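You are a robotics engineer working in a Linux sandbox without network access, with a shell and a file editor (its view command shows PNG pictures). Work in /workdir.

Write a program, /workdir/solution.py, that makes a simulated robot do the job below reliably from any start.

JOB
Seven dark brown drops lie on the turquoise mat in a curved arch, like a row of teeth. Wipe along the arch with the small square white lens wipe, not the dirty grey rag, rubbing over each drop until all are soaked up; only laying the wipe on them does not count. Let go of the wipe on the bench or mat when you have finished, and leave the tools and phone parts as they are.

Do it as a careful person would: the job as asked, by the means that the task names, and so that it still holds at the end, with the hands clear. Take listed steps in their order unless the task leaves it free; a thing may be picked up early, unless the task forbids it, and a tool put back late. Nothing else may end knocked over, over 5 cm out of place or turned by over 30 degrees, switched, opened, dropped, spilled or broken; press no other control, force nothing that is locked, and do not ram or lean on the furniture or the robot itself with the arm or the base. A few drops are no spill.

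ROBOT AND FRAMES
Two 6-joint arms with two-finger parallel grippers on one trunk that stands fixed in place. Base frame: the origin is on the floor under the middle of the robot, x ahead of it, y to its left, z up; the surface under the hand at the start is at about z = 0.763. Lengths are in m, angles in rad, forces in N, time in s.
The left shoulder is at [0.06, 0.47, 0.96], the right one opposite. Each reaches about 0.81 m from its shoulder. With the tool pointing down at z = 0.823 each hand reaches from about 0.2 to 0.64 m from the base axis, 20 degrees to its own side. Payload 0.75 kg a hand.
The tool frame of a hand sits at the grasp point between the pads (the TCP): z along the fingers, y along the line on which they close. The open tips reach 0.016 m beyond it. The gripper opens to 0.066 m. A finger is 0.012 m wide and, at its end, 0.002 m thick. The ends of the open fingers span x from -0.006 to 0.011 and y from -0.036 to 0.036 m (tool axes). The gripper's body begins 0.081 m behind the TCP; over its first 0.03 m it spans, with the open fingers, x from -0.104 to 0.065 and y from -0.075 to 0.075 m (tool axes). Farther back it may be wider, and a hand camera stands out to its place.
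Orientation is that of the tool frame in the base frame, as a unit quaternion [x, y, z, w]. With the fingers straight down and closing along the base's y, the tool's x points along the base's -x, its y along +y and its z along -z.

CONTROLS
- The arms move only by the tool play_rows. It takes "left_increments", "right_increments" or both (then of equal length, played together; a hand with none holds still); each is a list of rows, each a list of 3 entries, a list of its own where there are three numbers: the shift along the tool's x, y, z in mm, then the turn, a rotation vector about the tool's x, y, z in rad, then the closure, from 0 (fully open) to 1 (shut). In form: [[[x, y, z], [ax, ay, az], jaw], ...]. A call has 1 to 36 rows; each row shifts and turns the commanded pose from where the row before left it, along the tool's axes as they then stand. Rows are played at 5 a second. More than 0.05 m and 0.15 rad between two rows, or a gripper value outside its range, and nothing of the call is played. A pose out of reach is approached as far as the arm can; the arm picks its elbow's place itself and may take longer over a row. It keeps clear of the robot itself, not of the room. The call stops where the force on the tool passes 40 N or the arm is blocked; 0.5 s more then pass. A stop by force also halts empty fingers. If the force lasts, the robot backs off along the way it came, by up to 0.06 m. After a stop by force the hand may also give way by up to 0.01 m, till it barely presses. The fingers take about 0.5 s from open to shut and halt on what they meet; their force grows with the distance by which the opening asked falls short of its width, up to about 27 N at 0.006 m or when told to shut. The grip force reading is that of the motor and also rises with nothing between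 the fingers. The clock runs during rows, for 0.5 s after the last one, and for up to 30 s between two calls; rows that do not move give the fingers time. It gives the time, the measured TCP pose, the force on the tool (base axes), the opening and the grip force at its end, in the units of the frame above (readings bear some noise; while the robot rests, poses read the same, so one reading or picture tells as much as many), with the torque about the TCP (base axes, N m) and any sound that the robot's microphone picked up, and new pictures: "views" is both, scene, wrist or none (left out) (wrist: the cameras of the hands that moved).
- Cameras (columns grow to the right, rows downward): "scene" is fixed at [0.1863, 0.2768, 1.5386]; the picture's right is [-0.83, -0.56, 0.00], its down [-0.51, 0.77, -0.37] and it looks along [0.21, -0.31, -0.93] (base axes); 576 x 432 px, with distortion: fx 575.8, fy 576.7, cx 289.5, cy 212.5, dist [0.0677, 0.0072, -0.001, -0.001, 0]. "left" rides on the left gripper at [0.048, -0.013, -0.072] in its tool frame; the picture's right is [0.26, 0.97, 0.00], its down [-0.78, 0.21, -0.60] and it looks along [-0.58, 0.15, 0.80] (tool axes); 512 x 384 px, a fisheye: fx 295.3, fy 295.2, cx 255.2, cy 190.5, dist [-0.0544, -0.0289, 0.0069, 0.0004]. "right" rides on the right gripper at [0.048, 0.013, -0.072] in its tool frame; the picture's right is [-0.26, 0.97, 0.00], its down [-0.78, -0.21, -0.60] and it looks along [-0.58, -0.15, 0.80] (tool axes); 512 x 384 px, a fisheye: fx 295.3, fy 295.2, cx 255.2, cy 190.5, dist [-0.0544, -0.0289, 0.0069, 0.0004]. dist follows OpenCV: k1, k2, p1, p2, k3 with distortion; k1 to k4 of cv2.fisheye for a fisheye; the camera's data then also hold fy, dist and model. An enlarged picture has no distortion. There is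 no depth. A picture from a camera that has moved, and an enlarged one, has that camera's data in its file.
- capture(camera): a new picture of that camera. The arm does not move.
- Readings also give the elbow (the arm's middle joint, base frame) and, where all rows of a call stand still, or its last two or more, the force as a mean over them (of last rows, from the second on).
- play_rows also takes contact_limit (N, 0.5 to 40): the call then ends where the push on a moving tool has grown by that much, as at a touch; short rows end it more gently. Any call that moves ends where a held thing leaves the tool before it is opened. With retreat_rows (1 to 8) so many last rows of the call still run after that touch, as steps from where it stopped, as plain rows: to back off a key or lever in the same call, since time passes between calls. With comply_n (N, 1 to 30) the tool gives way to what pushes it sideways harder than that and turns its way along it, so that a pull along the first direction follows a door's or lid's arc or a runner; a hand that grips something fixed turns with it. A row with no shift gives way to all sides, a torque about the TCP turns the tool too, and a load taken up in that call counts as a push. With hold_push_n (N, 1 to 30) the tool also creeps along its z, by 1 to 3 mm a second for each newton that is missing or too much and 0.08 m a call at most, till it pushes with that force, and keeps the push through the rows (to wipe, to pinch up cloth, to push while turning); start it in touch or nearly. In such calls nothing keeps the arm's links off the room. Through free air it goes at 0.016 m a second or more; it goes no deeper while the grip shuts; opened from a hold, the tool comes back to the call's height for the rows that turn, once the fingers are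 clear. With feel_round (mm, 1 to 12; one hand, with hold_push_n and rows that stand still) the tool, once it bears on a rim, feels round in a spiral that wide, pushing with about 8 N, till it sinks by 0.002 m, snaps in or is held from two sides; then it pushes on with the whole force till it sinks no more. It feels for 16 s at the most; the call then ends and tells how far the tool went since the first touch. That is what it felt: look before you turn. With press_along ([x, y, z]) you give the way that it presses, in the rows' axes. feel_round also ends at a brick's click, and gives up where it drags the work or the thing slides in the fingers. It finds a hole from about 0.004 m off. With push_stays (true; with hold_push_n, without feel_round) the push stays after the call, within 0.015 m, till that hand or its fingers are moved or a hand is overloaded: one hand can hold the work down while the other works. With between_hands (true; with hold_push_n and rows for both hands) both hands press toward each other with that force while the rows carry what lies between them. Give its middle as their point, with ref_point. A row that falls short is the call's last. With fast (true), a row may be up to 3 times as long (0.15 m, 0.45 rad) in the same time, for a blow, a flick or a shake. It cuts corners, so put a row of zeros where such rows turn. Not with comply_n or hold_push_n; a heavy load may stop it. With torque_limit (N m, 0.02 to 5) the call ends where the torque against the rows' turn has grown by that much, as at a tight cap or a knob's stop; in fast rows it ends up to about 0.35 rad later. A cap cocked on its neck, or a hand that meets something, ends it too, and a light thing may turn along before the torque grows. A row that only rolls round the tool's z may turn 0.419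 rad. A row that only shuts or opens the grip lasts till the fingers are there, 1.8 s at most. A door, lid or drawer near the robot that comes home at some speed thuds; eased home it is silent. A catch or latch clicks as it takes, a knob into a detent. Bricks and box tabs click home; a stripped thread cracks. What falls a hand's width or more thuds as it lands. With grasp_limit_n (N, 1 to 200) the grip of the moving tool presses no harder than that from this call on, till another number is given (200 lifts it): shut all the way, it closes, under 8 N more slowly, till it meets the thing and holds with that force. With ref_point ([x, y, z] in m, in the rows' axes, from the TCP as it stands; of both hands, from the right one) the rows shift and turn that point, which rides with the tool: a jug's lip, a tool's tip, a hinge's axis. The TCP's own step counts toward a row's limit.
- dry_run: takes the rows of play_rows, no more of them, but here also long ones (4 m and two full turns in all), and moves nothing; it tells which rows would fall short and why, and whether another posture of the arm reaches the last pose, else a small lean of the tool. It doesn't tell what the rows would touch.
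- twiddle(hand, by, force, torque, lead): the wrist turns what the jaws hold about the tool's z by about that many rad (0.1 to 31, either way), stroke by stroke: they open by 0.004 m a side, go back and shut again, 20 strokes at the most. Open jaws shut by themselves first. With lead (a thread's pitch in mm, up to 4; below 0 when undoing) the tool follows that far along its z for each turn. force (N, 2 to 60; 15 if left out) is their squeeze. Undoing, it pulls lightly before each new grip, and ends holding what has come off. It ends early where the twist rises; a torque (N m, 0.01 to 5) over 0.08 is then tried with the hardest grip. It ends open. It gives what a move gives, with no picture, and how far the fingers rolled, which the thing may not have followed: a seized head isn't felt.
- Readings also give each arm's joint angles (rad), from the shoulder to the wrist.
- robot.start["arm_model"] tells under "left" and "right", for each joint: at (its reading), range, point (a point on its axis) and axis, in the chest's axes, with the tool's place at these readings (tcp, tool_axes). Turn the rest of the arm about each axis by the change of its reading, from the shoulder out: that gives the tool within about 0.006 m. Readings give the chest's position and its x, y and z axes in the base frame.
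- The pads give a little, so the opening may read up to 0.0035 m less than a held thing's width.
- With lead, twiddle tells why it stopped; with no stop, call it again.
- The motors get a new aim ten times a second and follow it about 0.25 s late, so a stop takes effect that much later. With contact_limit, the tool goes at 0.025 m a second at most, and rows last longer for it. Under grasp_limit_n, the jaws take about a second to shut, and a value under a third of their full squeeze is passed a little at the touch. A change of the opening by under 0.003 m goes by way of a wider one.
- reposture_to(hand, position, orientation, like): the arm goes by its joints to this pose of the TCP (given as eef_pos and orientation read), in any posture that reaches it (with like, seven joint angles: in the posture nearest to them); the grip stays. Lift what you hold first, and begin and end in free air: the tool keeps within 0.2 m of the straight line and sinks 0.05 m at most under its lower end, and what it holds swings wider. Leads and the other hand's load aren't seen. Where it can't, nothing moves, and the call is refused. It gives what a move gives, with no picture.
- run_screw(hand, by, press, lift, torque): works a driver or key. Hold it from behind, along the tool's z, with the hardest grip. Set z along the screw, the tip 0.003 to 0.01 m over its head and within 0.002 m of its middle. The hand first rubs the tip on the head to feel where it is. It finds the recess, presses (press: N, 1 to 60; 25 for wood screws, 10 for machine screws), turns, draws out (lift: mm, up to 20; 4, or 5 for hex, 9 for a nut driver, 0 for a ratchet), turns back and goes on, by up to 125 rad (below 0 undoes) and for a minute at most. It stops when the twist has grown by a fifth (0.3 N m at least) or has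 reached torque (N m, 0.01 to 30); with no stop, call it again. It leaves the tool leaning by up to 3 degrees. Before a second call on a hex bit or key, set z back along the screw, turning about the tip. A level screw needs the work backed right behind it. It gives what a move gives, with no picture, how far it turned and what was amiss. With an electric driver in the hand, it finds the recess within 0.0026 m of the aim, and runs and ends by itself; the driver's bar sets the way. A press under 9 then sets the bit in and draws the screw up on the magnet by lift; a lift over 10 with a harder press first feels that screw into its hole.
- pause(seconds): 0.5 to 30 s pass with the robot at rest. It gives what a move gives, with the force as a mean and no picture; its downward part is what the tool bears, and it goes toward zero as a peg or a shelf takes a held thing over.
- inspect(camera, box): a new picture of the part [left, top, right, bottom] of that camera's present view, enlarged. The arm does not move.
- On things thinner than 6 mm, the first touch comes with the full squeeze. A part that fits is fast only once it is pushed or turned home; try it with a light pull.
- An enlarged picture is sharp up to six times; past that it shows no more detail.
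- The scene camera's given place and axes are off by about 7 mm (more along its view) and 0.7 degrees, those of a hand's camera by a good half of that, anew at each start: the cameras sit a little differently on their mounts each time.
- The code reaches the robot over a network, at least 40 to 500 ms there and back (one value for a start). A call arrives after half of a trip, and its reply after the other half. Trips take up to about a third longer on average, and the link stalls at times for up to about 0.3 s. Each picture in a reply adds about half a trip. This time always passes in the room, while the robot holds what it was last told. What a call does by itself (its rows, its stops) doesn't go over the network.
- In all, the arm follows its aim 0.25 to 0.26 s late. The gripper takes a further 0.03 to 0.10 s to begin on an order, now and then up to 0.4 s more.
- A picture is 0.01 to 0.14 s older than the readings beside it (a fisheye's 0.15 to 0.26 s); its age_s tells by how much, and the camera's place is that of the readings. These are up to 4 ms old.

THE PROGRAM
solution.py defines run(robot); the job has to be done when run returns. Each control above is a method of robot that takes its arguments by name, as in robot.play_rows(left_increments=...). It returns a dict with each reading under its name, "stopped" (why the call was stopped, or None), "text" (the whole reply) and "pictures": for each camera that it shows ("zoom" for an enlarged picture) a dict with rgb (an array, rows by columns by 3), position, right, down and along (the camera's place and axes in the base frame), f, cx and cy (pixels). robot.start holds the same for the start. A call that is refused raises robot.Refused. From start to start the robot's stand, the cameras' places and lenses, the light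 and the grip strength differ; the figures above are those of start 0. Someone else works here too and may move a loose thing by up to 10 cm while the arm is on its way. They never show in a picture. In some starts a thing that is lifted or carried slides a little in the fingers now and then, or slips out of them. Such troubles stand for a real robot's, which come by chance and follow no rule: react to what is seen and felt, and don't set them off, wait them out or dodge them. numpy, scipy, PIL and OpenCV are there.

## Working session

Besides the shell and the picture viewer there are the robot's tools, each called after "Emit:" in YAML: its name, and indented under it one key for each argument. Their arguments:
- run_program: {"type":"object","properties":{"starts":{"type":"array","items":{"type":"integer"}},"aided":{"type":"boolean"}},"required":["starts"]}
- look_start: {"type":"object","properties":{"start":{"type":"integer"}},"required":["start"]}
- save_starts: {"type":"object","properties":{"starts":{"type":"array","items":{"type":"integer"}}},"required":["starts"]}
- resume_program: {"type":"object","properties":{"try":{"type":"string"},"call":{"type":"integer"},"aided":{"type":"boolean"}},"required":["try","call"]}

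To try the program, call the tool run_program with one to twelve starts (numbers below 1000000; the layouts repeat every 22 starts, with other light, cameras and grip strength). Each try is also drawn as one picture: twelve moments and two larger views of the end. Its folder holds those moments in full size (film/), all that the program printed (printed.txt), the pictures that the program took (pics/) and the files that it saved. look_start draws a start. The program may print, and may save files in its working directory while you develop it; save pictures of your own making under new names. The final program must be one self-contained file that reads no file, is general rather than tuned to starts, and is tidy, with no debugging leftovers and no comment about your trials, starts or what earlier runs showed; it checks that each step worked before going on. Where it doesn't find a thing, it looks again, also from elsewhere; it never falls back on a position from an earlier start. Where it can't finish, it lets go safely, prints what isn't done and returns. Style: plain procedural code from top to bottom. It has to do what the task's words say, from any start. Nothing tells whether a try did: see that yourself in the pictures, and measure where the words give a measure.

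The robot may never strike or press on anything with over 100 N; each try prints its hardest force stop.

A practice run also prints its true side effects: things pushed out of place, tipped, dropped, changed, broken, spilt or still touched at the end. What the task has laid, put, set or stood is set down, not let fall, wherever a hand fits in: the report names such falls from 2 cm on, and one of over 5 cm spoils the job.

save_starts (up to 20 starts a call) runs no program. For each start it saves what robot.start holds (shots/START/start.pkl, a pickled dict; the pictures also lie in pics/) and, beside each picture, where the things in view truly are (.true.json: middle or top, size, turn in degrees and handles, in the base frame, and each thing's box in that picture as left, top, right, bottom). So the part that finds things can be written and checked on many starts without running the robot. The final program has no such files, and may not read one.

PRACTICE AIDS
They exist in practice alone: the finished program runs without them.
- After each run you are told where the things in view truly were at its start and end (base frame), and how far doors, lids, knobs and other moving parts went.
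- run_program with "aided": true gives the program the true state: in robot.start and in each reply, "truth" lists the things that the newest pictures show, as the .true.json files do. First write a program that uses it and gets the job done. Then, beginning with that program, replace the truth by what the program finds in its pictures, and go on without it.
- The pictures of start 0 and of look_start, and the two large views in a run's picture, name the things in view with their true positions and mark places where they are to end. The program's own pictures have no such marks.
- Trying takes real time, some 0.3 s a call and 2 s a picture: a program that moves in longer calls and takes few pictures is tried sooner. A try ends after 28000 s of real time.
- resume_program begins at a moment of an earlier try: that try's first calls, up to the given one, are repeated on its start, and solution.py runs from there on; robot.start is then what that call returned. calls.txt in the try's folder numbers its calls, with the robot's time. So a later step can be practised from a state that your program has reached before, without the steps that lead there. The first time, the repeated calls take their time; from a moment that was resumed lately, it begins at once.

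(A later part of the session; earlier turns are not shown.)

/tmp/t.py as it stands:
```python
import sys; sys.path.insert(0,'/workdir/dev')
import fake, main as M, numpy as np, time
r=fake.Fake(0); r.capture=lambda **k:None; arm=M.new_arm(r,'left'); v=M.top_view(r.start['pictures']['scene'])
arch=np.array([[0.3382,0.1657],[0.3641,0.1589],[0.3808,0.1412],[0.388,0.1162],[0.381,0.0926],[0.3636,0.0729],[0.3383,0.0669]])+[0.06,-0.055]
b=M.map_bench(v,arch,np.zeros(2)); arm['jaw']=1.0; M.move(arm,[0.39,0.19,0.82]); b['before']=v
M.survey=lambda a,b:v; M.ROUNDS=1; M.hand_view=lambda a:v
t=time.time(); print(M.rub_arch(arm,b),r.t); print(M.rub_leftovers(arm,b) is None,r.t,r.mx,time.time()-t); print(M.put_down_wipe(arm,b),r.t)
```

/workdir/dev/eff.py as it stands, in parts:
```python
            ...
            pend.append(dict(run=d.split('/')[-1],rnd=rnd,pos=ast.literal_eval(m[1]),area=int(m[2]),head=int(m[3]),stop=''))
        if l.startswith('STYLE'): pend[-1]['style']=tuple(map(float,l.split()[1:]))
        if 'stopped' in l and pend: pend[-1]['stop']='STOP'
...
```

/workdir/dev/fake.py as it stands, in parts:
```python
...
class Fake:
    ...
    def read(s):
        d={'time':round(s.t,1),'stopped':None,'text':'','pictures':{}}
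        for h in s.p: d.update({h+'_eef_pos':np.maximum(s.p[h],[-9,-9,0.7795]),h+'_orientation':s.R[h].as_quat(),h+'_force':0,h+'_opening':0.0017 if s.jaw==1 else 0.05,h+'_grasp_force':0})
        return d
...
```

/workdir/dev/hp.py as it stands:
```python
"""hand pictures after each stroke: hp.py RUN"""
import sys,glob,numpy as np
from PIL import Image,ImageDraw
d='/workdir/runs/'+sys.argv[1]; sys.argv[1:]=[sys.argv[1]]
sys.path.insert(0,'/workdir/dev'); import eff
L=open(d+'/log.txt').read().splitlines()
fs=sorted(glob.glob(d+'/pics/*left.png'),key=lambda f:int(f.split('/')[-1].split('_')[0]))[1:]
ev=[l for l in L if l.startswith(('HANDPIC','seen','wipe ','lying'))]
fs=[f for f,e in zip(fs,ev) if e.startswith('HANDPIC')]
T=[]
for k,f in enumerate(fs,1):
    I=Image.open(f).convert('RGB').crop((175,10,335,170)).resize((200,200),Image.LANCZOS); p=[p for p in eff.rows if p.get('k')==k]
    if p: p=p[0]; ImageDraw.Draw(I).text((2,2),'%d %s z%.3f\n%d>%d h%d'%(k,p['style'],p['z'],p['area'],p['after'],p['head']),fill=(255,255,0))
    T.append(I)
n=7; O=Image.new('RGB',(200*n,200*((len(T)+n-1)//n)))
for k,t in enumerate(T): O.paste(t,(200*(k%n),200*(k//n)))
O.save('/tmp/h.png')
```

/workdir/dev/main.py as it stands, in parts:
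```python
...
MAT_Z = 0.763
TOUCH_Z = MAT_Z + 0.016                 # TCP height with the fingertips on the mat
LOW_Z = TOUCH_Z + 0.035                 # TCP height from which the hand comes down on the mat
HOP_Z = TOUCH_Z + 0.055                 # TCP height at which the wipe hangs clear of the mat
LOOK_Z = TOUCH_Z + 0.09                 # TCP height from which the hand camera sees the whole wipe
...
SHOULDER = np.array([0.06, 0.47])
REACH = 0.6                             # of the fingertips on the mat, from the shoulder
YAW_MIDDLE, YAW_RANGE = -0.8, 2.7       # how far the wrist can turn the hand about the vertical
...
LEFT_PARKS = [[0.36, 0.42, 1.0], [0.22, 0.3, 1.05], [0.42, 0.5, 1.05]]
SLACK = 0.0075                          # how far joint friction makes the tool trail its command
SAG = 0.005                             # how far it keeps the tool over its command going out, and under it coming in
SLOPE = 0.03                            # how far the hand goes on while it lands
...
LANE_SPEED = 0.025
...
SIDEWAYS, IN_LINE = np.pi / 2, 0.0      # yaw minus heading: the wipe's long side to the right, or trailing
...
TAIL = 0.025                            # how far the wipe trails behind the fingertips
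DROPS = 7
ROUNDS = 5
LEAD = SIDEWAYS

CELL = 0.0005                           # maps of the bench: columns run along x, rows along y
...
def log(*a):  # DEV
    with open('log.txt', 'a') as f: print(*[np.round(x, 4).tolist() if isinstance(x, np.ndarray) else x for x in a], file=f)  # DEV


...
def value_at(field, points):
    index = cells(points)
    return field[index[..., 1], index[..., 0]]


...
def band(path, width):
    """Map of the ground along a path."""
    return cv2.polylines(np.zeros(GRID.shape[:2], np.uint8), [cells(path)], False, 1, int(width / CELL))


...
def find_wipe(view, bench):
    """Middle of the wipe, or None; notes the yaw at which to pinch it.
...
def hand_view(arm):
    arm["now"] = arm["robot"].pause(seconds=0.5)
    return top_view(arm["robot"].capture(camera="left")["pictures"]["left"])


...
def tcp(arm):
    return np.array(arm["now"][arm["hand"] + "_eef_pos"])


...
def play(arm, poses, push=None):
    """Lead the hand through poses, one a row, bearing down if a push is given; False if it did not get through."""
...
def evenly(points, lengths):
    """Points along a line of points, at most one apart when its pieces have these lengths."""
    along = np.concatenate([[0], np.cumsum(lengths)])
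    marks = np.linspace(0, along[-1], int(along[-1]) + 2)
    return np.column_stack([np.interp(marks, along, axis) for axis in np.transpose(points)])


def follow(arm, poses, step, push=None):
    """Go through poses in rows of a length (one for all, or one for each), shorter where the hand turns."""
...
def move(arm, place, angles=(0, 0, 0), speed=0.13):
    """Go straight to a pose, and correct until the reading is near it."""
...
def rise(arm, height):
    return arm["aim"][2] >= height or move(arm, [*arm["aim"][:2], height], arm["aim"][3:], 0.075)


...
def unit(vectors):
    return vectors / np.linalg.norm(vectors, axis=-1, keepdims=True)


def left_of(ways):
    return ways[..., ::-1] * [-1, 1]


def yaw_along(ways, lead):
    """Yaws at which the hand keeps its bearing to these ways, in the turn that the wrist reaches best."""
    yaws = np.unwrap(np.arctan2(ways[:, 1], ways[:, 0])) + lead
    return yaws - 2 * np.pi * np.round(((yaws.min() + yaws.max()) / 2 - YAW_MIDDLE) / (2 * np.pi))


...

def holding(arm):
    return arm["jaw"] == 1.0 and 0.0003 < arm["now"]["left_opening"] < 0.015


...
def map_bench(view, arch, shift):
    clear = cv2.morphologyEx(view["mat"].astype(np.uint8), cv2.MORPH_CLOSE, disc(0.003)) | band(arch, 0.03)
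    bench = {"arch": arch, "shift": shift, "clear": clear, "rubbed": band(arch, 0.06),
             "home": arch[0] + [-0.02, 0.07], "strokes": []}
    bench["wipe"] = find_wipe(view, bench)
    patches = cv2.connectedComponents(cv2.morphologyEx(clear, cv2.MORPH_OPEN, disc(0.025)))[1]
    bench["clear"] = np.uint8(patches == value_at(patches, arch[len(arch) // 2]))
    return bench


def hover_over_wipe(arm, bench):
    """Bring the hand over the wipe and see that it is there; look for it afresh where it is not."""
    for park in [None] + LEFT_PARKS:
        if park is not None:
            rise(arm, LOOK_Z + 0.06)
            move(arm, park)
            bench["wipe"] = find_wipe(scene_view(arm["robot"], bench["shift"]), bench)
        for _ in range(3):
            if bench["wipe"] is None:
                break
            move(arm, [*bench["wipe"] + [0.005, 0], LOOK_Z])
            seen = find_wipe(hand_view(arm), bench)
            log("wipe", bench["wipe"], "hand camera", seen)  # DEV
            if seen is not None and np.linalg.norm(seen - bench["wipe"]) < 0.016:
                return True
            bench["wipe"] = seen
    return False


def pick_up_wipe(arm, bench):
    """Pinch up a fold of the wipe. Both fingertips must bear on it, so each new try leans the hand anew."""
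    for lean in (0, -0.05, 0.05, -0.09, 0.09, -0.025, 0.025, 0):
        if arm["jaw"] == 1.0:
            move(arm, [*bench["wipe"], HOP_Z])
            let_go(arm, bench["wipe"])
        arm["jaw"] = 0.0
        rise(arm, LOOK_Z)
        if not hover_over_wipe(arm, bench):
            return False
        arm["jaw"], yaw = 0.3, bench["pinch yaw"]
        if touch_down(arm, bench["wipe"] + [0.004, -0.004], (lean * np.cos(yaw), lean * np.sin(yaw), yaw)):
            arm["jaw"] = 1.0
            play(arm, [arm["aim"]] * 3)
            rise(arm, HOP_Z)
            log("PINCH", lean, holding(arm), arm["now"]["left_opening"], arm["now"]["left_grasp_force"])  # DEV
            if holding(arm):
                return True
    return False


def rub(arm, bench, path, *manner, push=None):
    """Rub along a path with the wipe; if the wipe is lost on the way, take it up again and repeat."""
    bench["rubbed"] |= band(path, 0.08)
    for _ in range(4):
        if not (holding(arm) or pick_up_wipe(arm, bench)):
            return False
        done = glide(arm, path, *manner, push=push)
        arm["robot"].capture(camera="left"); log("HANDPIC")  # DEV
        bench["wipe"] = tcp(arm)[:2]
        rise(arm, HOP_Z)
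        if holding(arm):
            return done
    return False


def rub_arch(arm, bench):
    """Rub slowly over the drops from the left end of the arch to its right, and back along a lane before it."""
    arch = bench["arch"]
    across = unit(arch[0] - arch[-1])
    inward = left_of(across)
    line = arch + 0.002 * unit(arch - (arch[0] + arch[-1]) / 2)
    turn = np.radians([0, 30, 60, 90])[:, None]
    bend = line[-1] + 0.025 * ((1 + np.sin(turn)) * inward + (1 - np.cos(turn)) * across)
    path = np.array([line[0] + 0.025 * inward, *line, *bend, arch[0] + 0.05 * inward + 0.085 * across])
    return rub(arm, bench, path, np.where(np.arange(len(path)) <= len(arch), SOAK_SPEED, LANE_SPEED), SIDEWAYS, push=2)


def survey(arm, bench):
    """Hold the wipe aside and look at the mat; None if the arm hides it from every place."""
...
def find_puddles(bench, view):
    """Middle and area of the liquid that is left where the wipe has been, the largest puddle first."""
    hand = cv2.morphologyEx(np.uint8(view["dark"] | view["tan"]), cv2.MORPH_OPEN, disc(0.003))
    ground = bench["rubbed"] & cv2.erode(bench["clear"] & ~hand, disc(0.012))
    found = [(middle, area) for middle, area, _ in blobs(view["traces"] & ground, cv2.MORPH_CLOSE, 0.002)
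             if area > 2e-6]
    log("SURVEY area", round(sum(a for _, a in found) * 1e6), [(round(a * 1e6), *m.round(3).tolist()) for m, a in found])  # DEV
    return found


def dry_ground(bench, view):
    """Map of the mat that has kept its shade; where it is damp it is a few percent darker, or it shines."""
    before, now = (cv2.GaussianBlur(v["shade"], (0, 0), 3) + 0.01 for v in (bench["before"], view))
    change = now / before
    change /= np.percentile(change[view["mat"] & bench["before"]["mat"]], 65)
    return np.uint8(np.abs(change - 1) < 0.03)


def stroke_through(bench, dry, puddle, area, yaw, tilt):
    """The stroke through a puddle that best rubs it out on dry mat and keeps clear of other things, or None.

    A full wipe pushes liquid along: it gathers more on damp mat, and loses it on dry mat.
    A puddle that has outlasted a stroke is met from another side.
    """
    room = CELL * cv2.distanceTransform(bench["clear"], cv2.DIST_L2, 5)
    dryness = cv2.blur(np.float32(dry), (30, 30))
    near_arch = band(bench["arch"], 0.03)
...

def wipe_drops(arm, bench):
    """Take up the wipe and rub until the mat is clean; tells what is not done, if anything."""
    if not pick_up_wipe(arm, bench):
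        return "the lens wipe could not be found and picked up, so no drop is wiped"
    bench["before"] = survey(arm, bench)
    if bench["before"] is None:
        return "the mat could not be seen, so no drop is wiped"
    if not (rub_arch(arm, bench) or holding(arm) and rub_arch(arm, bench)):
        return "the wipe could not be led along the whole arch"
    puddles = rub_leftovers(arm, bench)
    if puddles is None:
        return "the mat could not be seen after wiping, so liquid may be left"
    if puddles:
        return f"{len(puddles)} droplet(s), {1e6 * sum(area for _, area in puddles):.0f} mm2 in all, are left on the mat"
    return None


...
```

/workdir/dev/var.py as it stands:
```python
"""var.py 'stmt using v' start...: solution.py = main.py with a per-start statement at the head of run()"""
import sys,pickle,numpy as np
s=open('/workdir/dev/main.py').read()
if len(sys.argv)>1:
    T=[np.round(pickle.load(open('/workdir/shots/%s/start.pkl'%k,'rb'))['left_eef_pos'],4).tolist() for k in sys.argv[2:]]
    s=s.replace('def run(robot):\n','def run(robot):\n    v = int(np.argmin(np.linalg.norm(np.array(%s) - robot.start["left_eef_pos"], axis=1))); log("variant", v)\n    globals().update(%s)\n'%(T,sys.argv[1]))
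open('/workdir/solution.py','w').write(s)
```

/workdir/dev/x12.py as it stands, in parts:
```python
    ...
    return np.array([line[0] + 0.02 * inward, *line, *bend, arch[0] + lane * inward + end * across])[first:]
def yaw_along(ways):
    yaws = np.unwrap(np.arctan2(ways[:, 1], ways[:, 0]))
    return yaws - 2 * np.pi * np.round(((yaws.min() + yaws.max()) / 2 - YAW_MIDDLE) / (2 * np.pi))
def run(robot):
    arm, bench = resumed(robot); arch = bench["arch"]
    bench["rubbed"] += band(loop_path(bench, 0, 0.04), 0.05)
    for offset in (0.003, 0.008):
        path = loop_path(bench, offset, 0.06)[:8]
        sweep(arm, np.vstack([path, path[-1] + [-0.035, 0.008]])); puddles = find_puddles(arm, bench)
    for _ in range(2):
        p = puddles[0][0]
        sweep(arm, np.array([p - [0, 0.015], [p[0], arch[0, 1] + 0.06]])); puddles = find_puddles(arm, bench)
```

```bash
cd /workdir; cp dev/main.py dev/main_v8.py; python - <<'E'
s=open('dev/main.py').read()
def rep(a,b):
    global s
    assert s.count(a)==1,(a,s.count(a)); s=s.replace(a,b)
def between(a,b,new):
    global s
    i=s.index(a); j=s.index(b,i); s=s[:i]+new+s[j:]
between('SAG = 0.005','DROPS = 7','''SAG = 0.004                             # how far it keeps the tool over its command going out, and under it coming in
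SLOPE = 0.03                            # how far the hand goes on while it lands
SOAK_SPEED = 0.012                      # slow enough for the wipe to soak up a drop rather than push it along
RUB_SPEED = 0.025                       # any faster, and the wipe skims over a droplet
LIFTS = [0.009, 0.005, 0.012]           # fingertips just off the mat let the wipe trail flat on it
TAIL = 0.025                            # how far the wipe trails behind the fingertips
SPECK = 4e-6                            # area under which a dot is not told from the grain of the mat
''')
rep('ROUNDS = 5\nLEAD = SIDEWAYS\n','ROUNDS = 8\n')
rep('REACH = 0.6  ','REACH = 0.59 ')
between('def yaw_along','def holding','''def yaw_along(ways):
    """Yaws at which the flat of the fingers faces these ways, in the turn that the wrist reaches best."""
    yaws = np.unwrap(np.arctan2(ways[:, 1], ways[:, 0])) + np.pi / 2
    return yaws - 2 * np.pi * np.round(((yaws.min() + yaws.max()) / 2 - YAW_MIDDLE) / (2 * np.pi))


def glide(arm, path, speeds, lift=0.0, push=None):
    """Land on a slope and rub along a path, at a speed for each of its points, bearing down if a push is given.

    The hand turns with the path, so that the wipe always trails behind it and is not rolled into a ball.
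    It aims ahead by the slack of the joints, and points outward where the arm would else be stretched.
    """
    log("GLIDE", np.array(path))  # DEV
    marks = np.column_stack([path, np.broadcast_to(speeds, len(path))])
    marks = evenly(marks, np.linalg.norm(np.diff(path, axis=0), axis=1) / 0.002)
    points = marks[:, :2]
    ways = unit(gaussian_filter1d(np.gradient(points, axis=0), 5, axis=0, mode="nearest"))
    outward = unit(points - SHOULDER)
    lean = outward * np.clip(4 * (np.linalg.norm(points - SHOULDER, axis=1, keepdims=True) - 0.53), 0, 0.3)
    out, left = (np.clip(3 * (ways * axis).sum(axis=1, keepdims=True), -1, 1) for axis in (outward, left_of(outward)))
    aims = points - (TOUCH_Z - MAT_Z) * lean + SLACK * (out * outward + left * left_of(outward))
    yaws = np.clip(yaw_along(ways), YAW_MIDDLE - YAW_RANGE, YAW_MIDDLE + YAW_RANGE)
    poses = np.column_stack([aims, TOUCH_Z + lift - SAG * out, lean[:, 1], -lean[:, 0], yaws])
    poses[0, 2] = TOUCH_Z + lift - 0.005

    if not (rise(arm, HOP_Z) and move(arm, [*aims[0] - SLOPE * ways[0], HOP_Z], poses[0, 3:])
            and follow(arm, poses[0], 0.015)):
        return False
    side = left_of(ways[0])
    poses[:, :2] += side * np.clip((aims[0] - SLACK * ways[0] - tcp(arm)[:2]) @ side, -0.01, 0.01)
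    return follow(arm, poses[1:], marks[1:, 2] / 5, push) and np.linalg.norm(tcp(arm)[:2] - points[-1]) < 0.025


''')
rep('def rub(arm, bench, path, *manner, push=None):','def rub(arm, bench, path, speeds, lift=0.0, push=None):')
rep('glide(arm, path, *manner, push=push)','glide(arm, path, speeds, lift, push)')
rep('SOAK_SPEED, LANE_SPEED), SIDEWAYS, push=2)','SOAK_SPEED, RUB_SPEED), push=2)')
rep('if area > 2e-6]','if area > SPECK]')
between('def stroke_through','def wipe_drops','''def stroke_through(bench, dry, puddle, area, tried, yaw):
    """The stroke through a puddle that best rubs it out on dry mat and keeps clear of other things, or None.

    A full wipe pushes liquid along: it gathers more on damp mat, and loses it on dry mat.
    A puddle that has outlasted strokes along the tried ways is met from another side.
    """
    room = CELL * cv2.distanceTransform(bench["clear"], cv2.DIST_L2, 5)
    dryness = cv2.blur(np.float32(dry), (30, 30))
    near_arch = band(bench["arch"], 0.03)
    along = np.arange(-0.045, 0.22, 0.005)
    start, middle, tail = np.searchsorted(along, [-0.011, -0.001, TAIL - 0.001])
    margin = np.interp(along, [-0.045, -0.03, 0, 0.03], [0.01, 0.02, min(0.028, value_at(room, puddle) - 0.003), 0.028])
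    best_cost, best = np.inf, None
    for heading in np.radians(np.arange(0, 360, 10)):
        for curve in (0, 4, -4, 8, -8, 12, -12):
            angles = heading + curve * np.clip(along, 0, 0.13)
            ways = np.column_stack([np.cos(angles), np.sin(angles)])
            path = 0.005 * np.cumsum(ways, axis=0)
            path += puddle - path[middle]
            yaws = angles - heading + yaw_along(ways[:1])
            free = ((value_at(room, path) > margin) & (np.linalg.norm(path - SHOULDER, axis=1) < REACH)
                    & (np.abs(yaws - YAW_MIDDLE) < YAW_RANGE + 0.3))
            end = np.argmin(np.append(free, False))
            if end <= tail:
                continue
            swath = path[middle:end - (tail - middle) // 2]
            load = np.maximum(1e6 * area + 25 + np.cumsum(1.5 - 4.5 * value_at(dryness, swath)), 0)
            used = np.argmin(load)
            cost = (load[used] + 0.1 * used + 0.5 * value_at(near_arch, swath[:used]).sum() + 0.6 * abs(curve)
                    + abs(yaws[0] - yaw) + 30 * sum(max(way @ ways[0], 0) for way in tried))
            if cost < best_cost:
                best_cost, best = cost, (path + 0.003 * left_of(ways))[start:min(end, tail + used + 1)]
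    if best is not None: log("STROKE", puddle, round(area * 1e6), "heading", round(np.degrees(np.arctan2(*(best[1] - best[0])[::-1]))) % 360, "to", best[-1], "cost", round(best_cost, 1))  # DEV
    return best


def rub_leftovers(arm, bench):
    """Rub over whatever liquid is still to be seen; gives the puddles left at the end, or None if unseen."""
    strokes = []
    for rounds_left in range(ROUNDS, -1, -1):
        view = survey(arm, bench)
        puddles = view and find_puddles(bench, view)
        if not puddles or not rounds_left:
            return puddles
        dry = dry_ground(bench, view)
        passed = np.zeros_like(dry)
        for middle, area in puddles[:3]:
            tried = [way for place, way in strokes if np.linalg.norm(place - middle) < 0.008]
            path = stroke_through(bench, dry & ~passed, middle, area, tried, arm["aim"][5])
            if path is None or value_at(passed, middle):
                log("SKIP")  # DEV
                continue
            log("STYLE", 0, LIFTS[len(tried) % len(LIFTS)])  # DEV
            if not rub(arm, bench, path, RUB_SPEED, LIFTS[len(tried) % len(LIFTS)]) and not holding(arm):
                return puddles
            strokes.append((middle, unit(path[1] - path[0])))
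            passed |= band(path, 0.016)
        if not passed.any():
            return puddles


def put_down_wipe(arm, bench):
    """Trail the wipe onto the mat, ease the fingers open and draw them out of it; see that it stays behind.

    A wet wipe may cling to a finger. It is then rubbed off on the mat, each time another way.
    """
    for lift, way in ((LIFTS[0], [-1, 0]), (0.0, [0.7, -0.7]), (0.0, [-1, 0]), (0.0, [0, -1]), (0.0, [0.7, -0.7])):
        path = bench["home"] + np.outer([-0.005, 0.015, 0.045], way)
        glide(arm, path[:2], RUB_SPEED, lift)
        arm["jaw"] = 0.85
        play(arm, [arm["aim"]] * 3)
        move(arm, [*path[2], TOUCH_Z + lift], arm["aim"][3:], RUB_SPEED)
        rise(arm, LOW_Z)
        seen = []
        for aside in ([0.035, -0.015], [0.035, 0.015]):
            move(arm, [*bench["home"] + aside, LOW_Z + 0.01], speed=0.075)
            seen.append(find_wipe(hand_view(arm), bench))
        log("lying", *seen, bench["home"])  # DEV
        if all(place is not None for place in seen) and np.linalg.norm(seen[0] - seen[1]) < 0.012:
            return True
    return False


''')
rep(', "strokes": []}','}')
rep('''        rise(arm, LOOK_Z + 0.06)
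        move(arm, LEFT_PARKS[0])''','''        arm["jaw"] = 0.0
        rise(arm, LOOK_Z + 0.06)
        move(arm, LEFT_PARKS[0])''')
open('dev/main.py','w').write(s)
e=open('dev/eff.py').read()
e=e.replace("        if l.startswith('STYLE')","        if l.startswith('SKIP') and L[i-1].startswith('STROKE'): pend.pop()\n        if l.startswith('STYLE')")
open('dev/eff.py','w').write(e)
h=open('dev/hp.py').read()
h=h.replace("ev=[l for l in L if l.startswith(('HANDPIC','seen','wipe ','lying'))]","ev=[l for l in L if l.startswith(('HANDPIC','seen','wipe ','lying'))]").replace('crop((175,10,335,170))','crop((205,30,365,190))')
open('dev/hp.py','w').write(h)
E
grep -n 'LANE_SPEED\|SIDEWAYS\|IN_LINE\|lean_along\|STYLES' dev/main.py; python /tmp/t.py 2>&1 | tail -5; rm -f log.txt; python dev/var.py
```

```text
True 38.599999999999994
False 82.4 0.13549929023282895 0.26849937438964844
True 97.2
```

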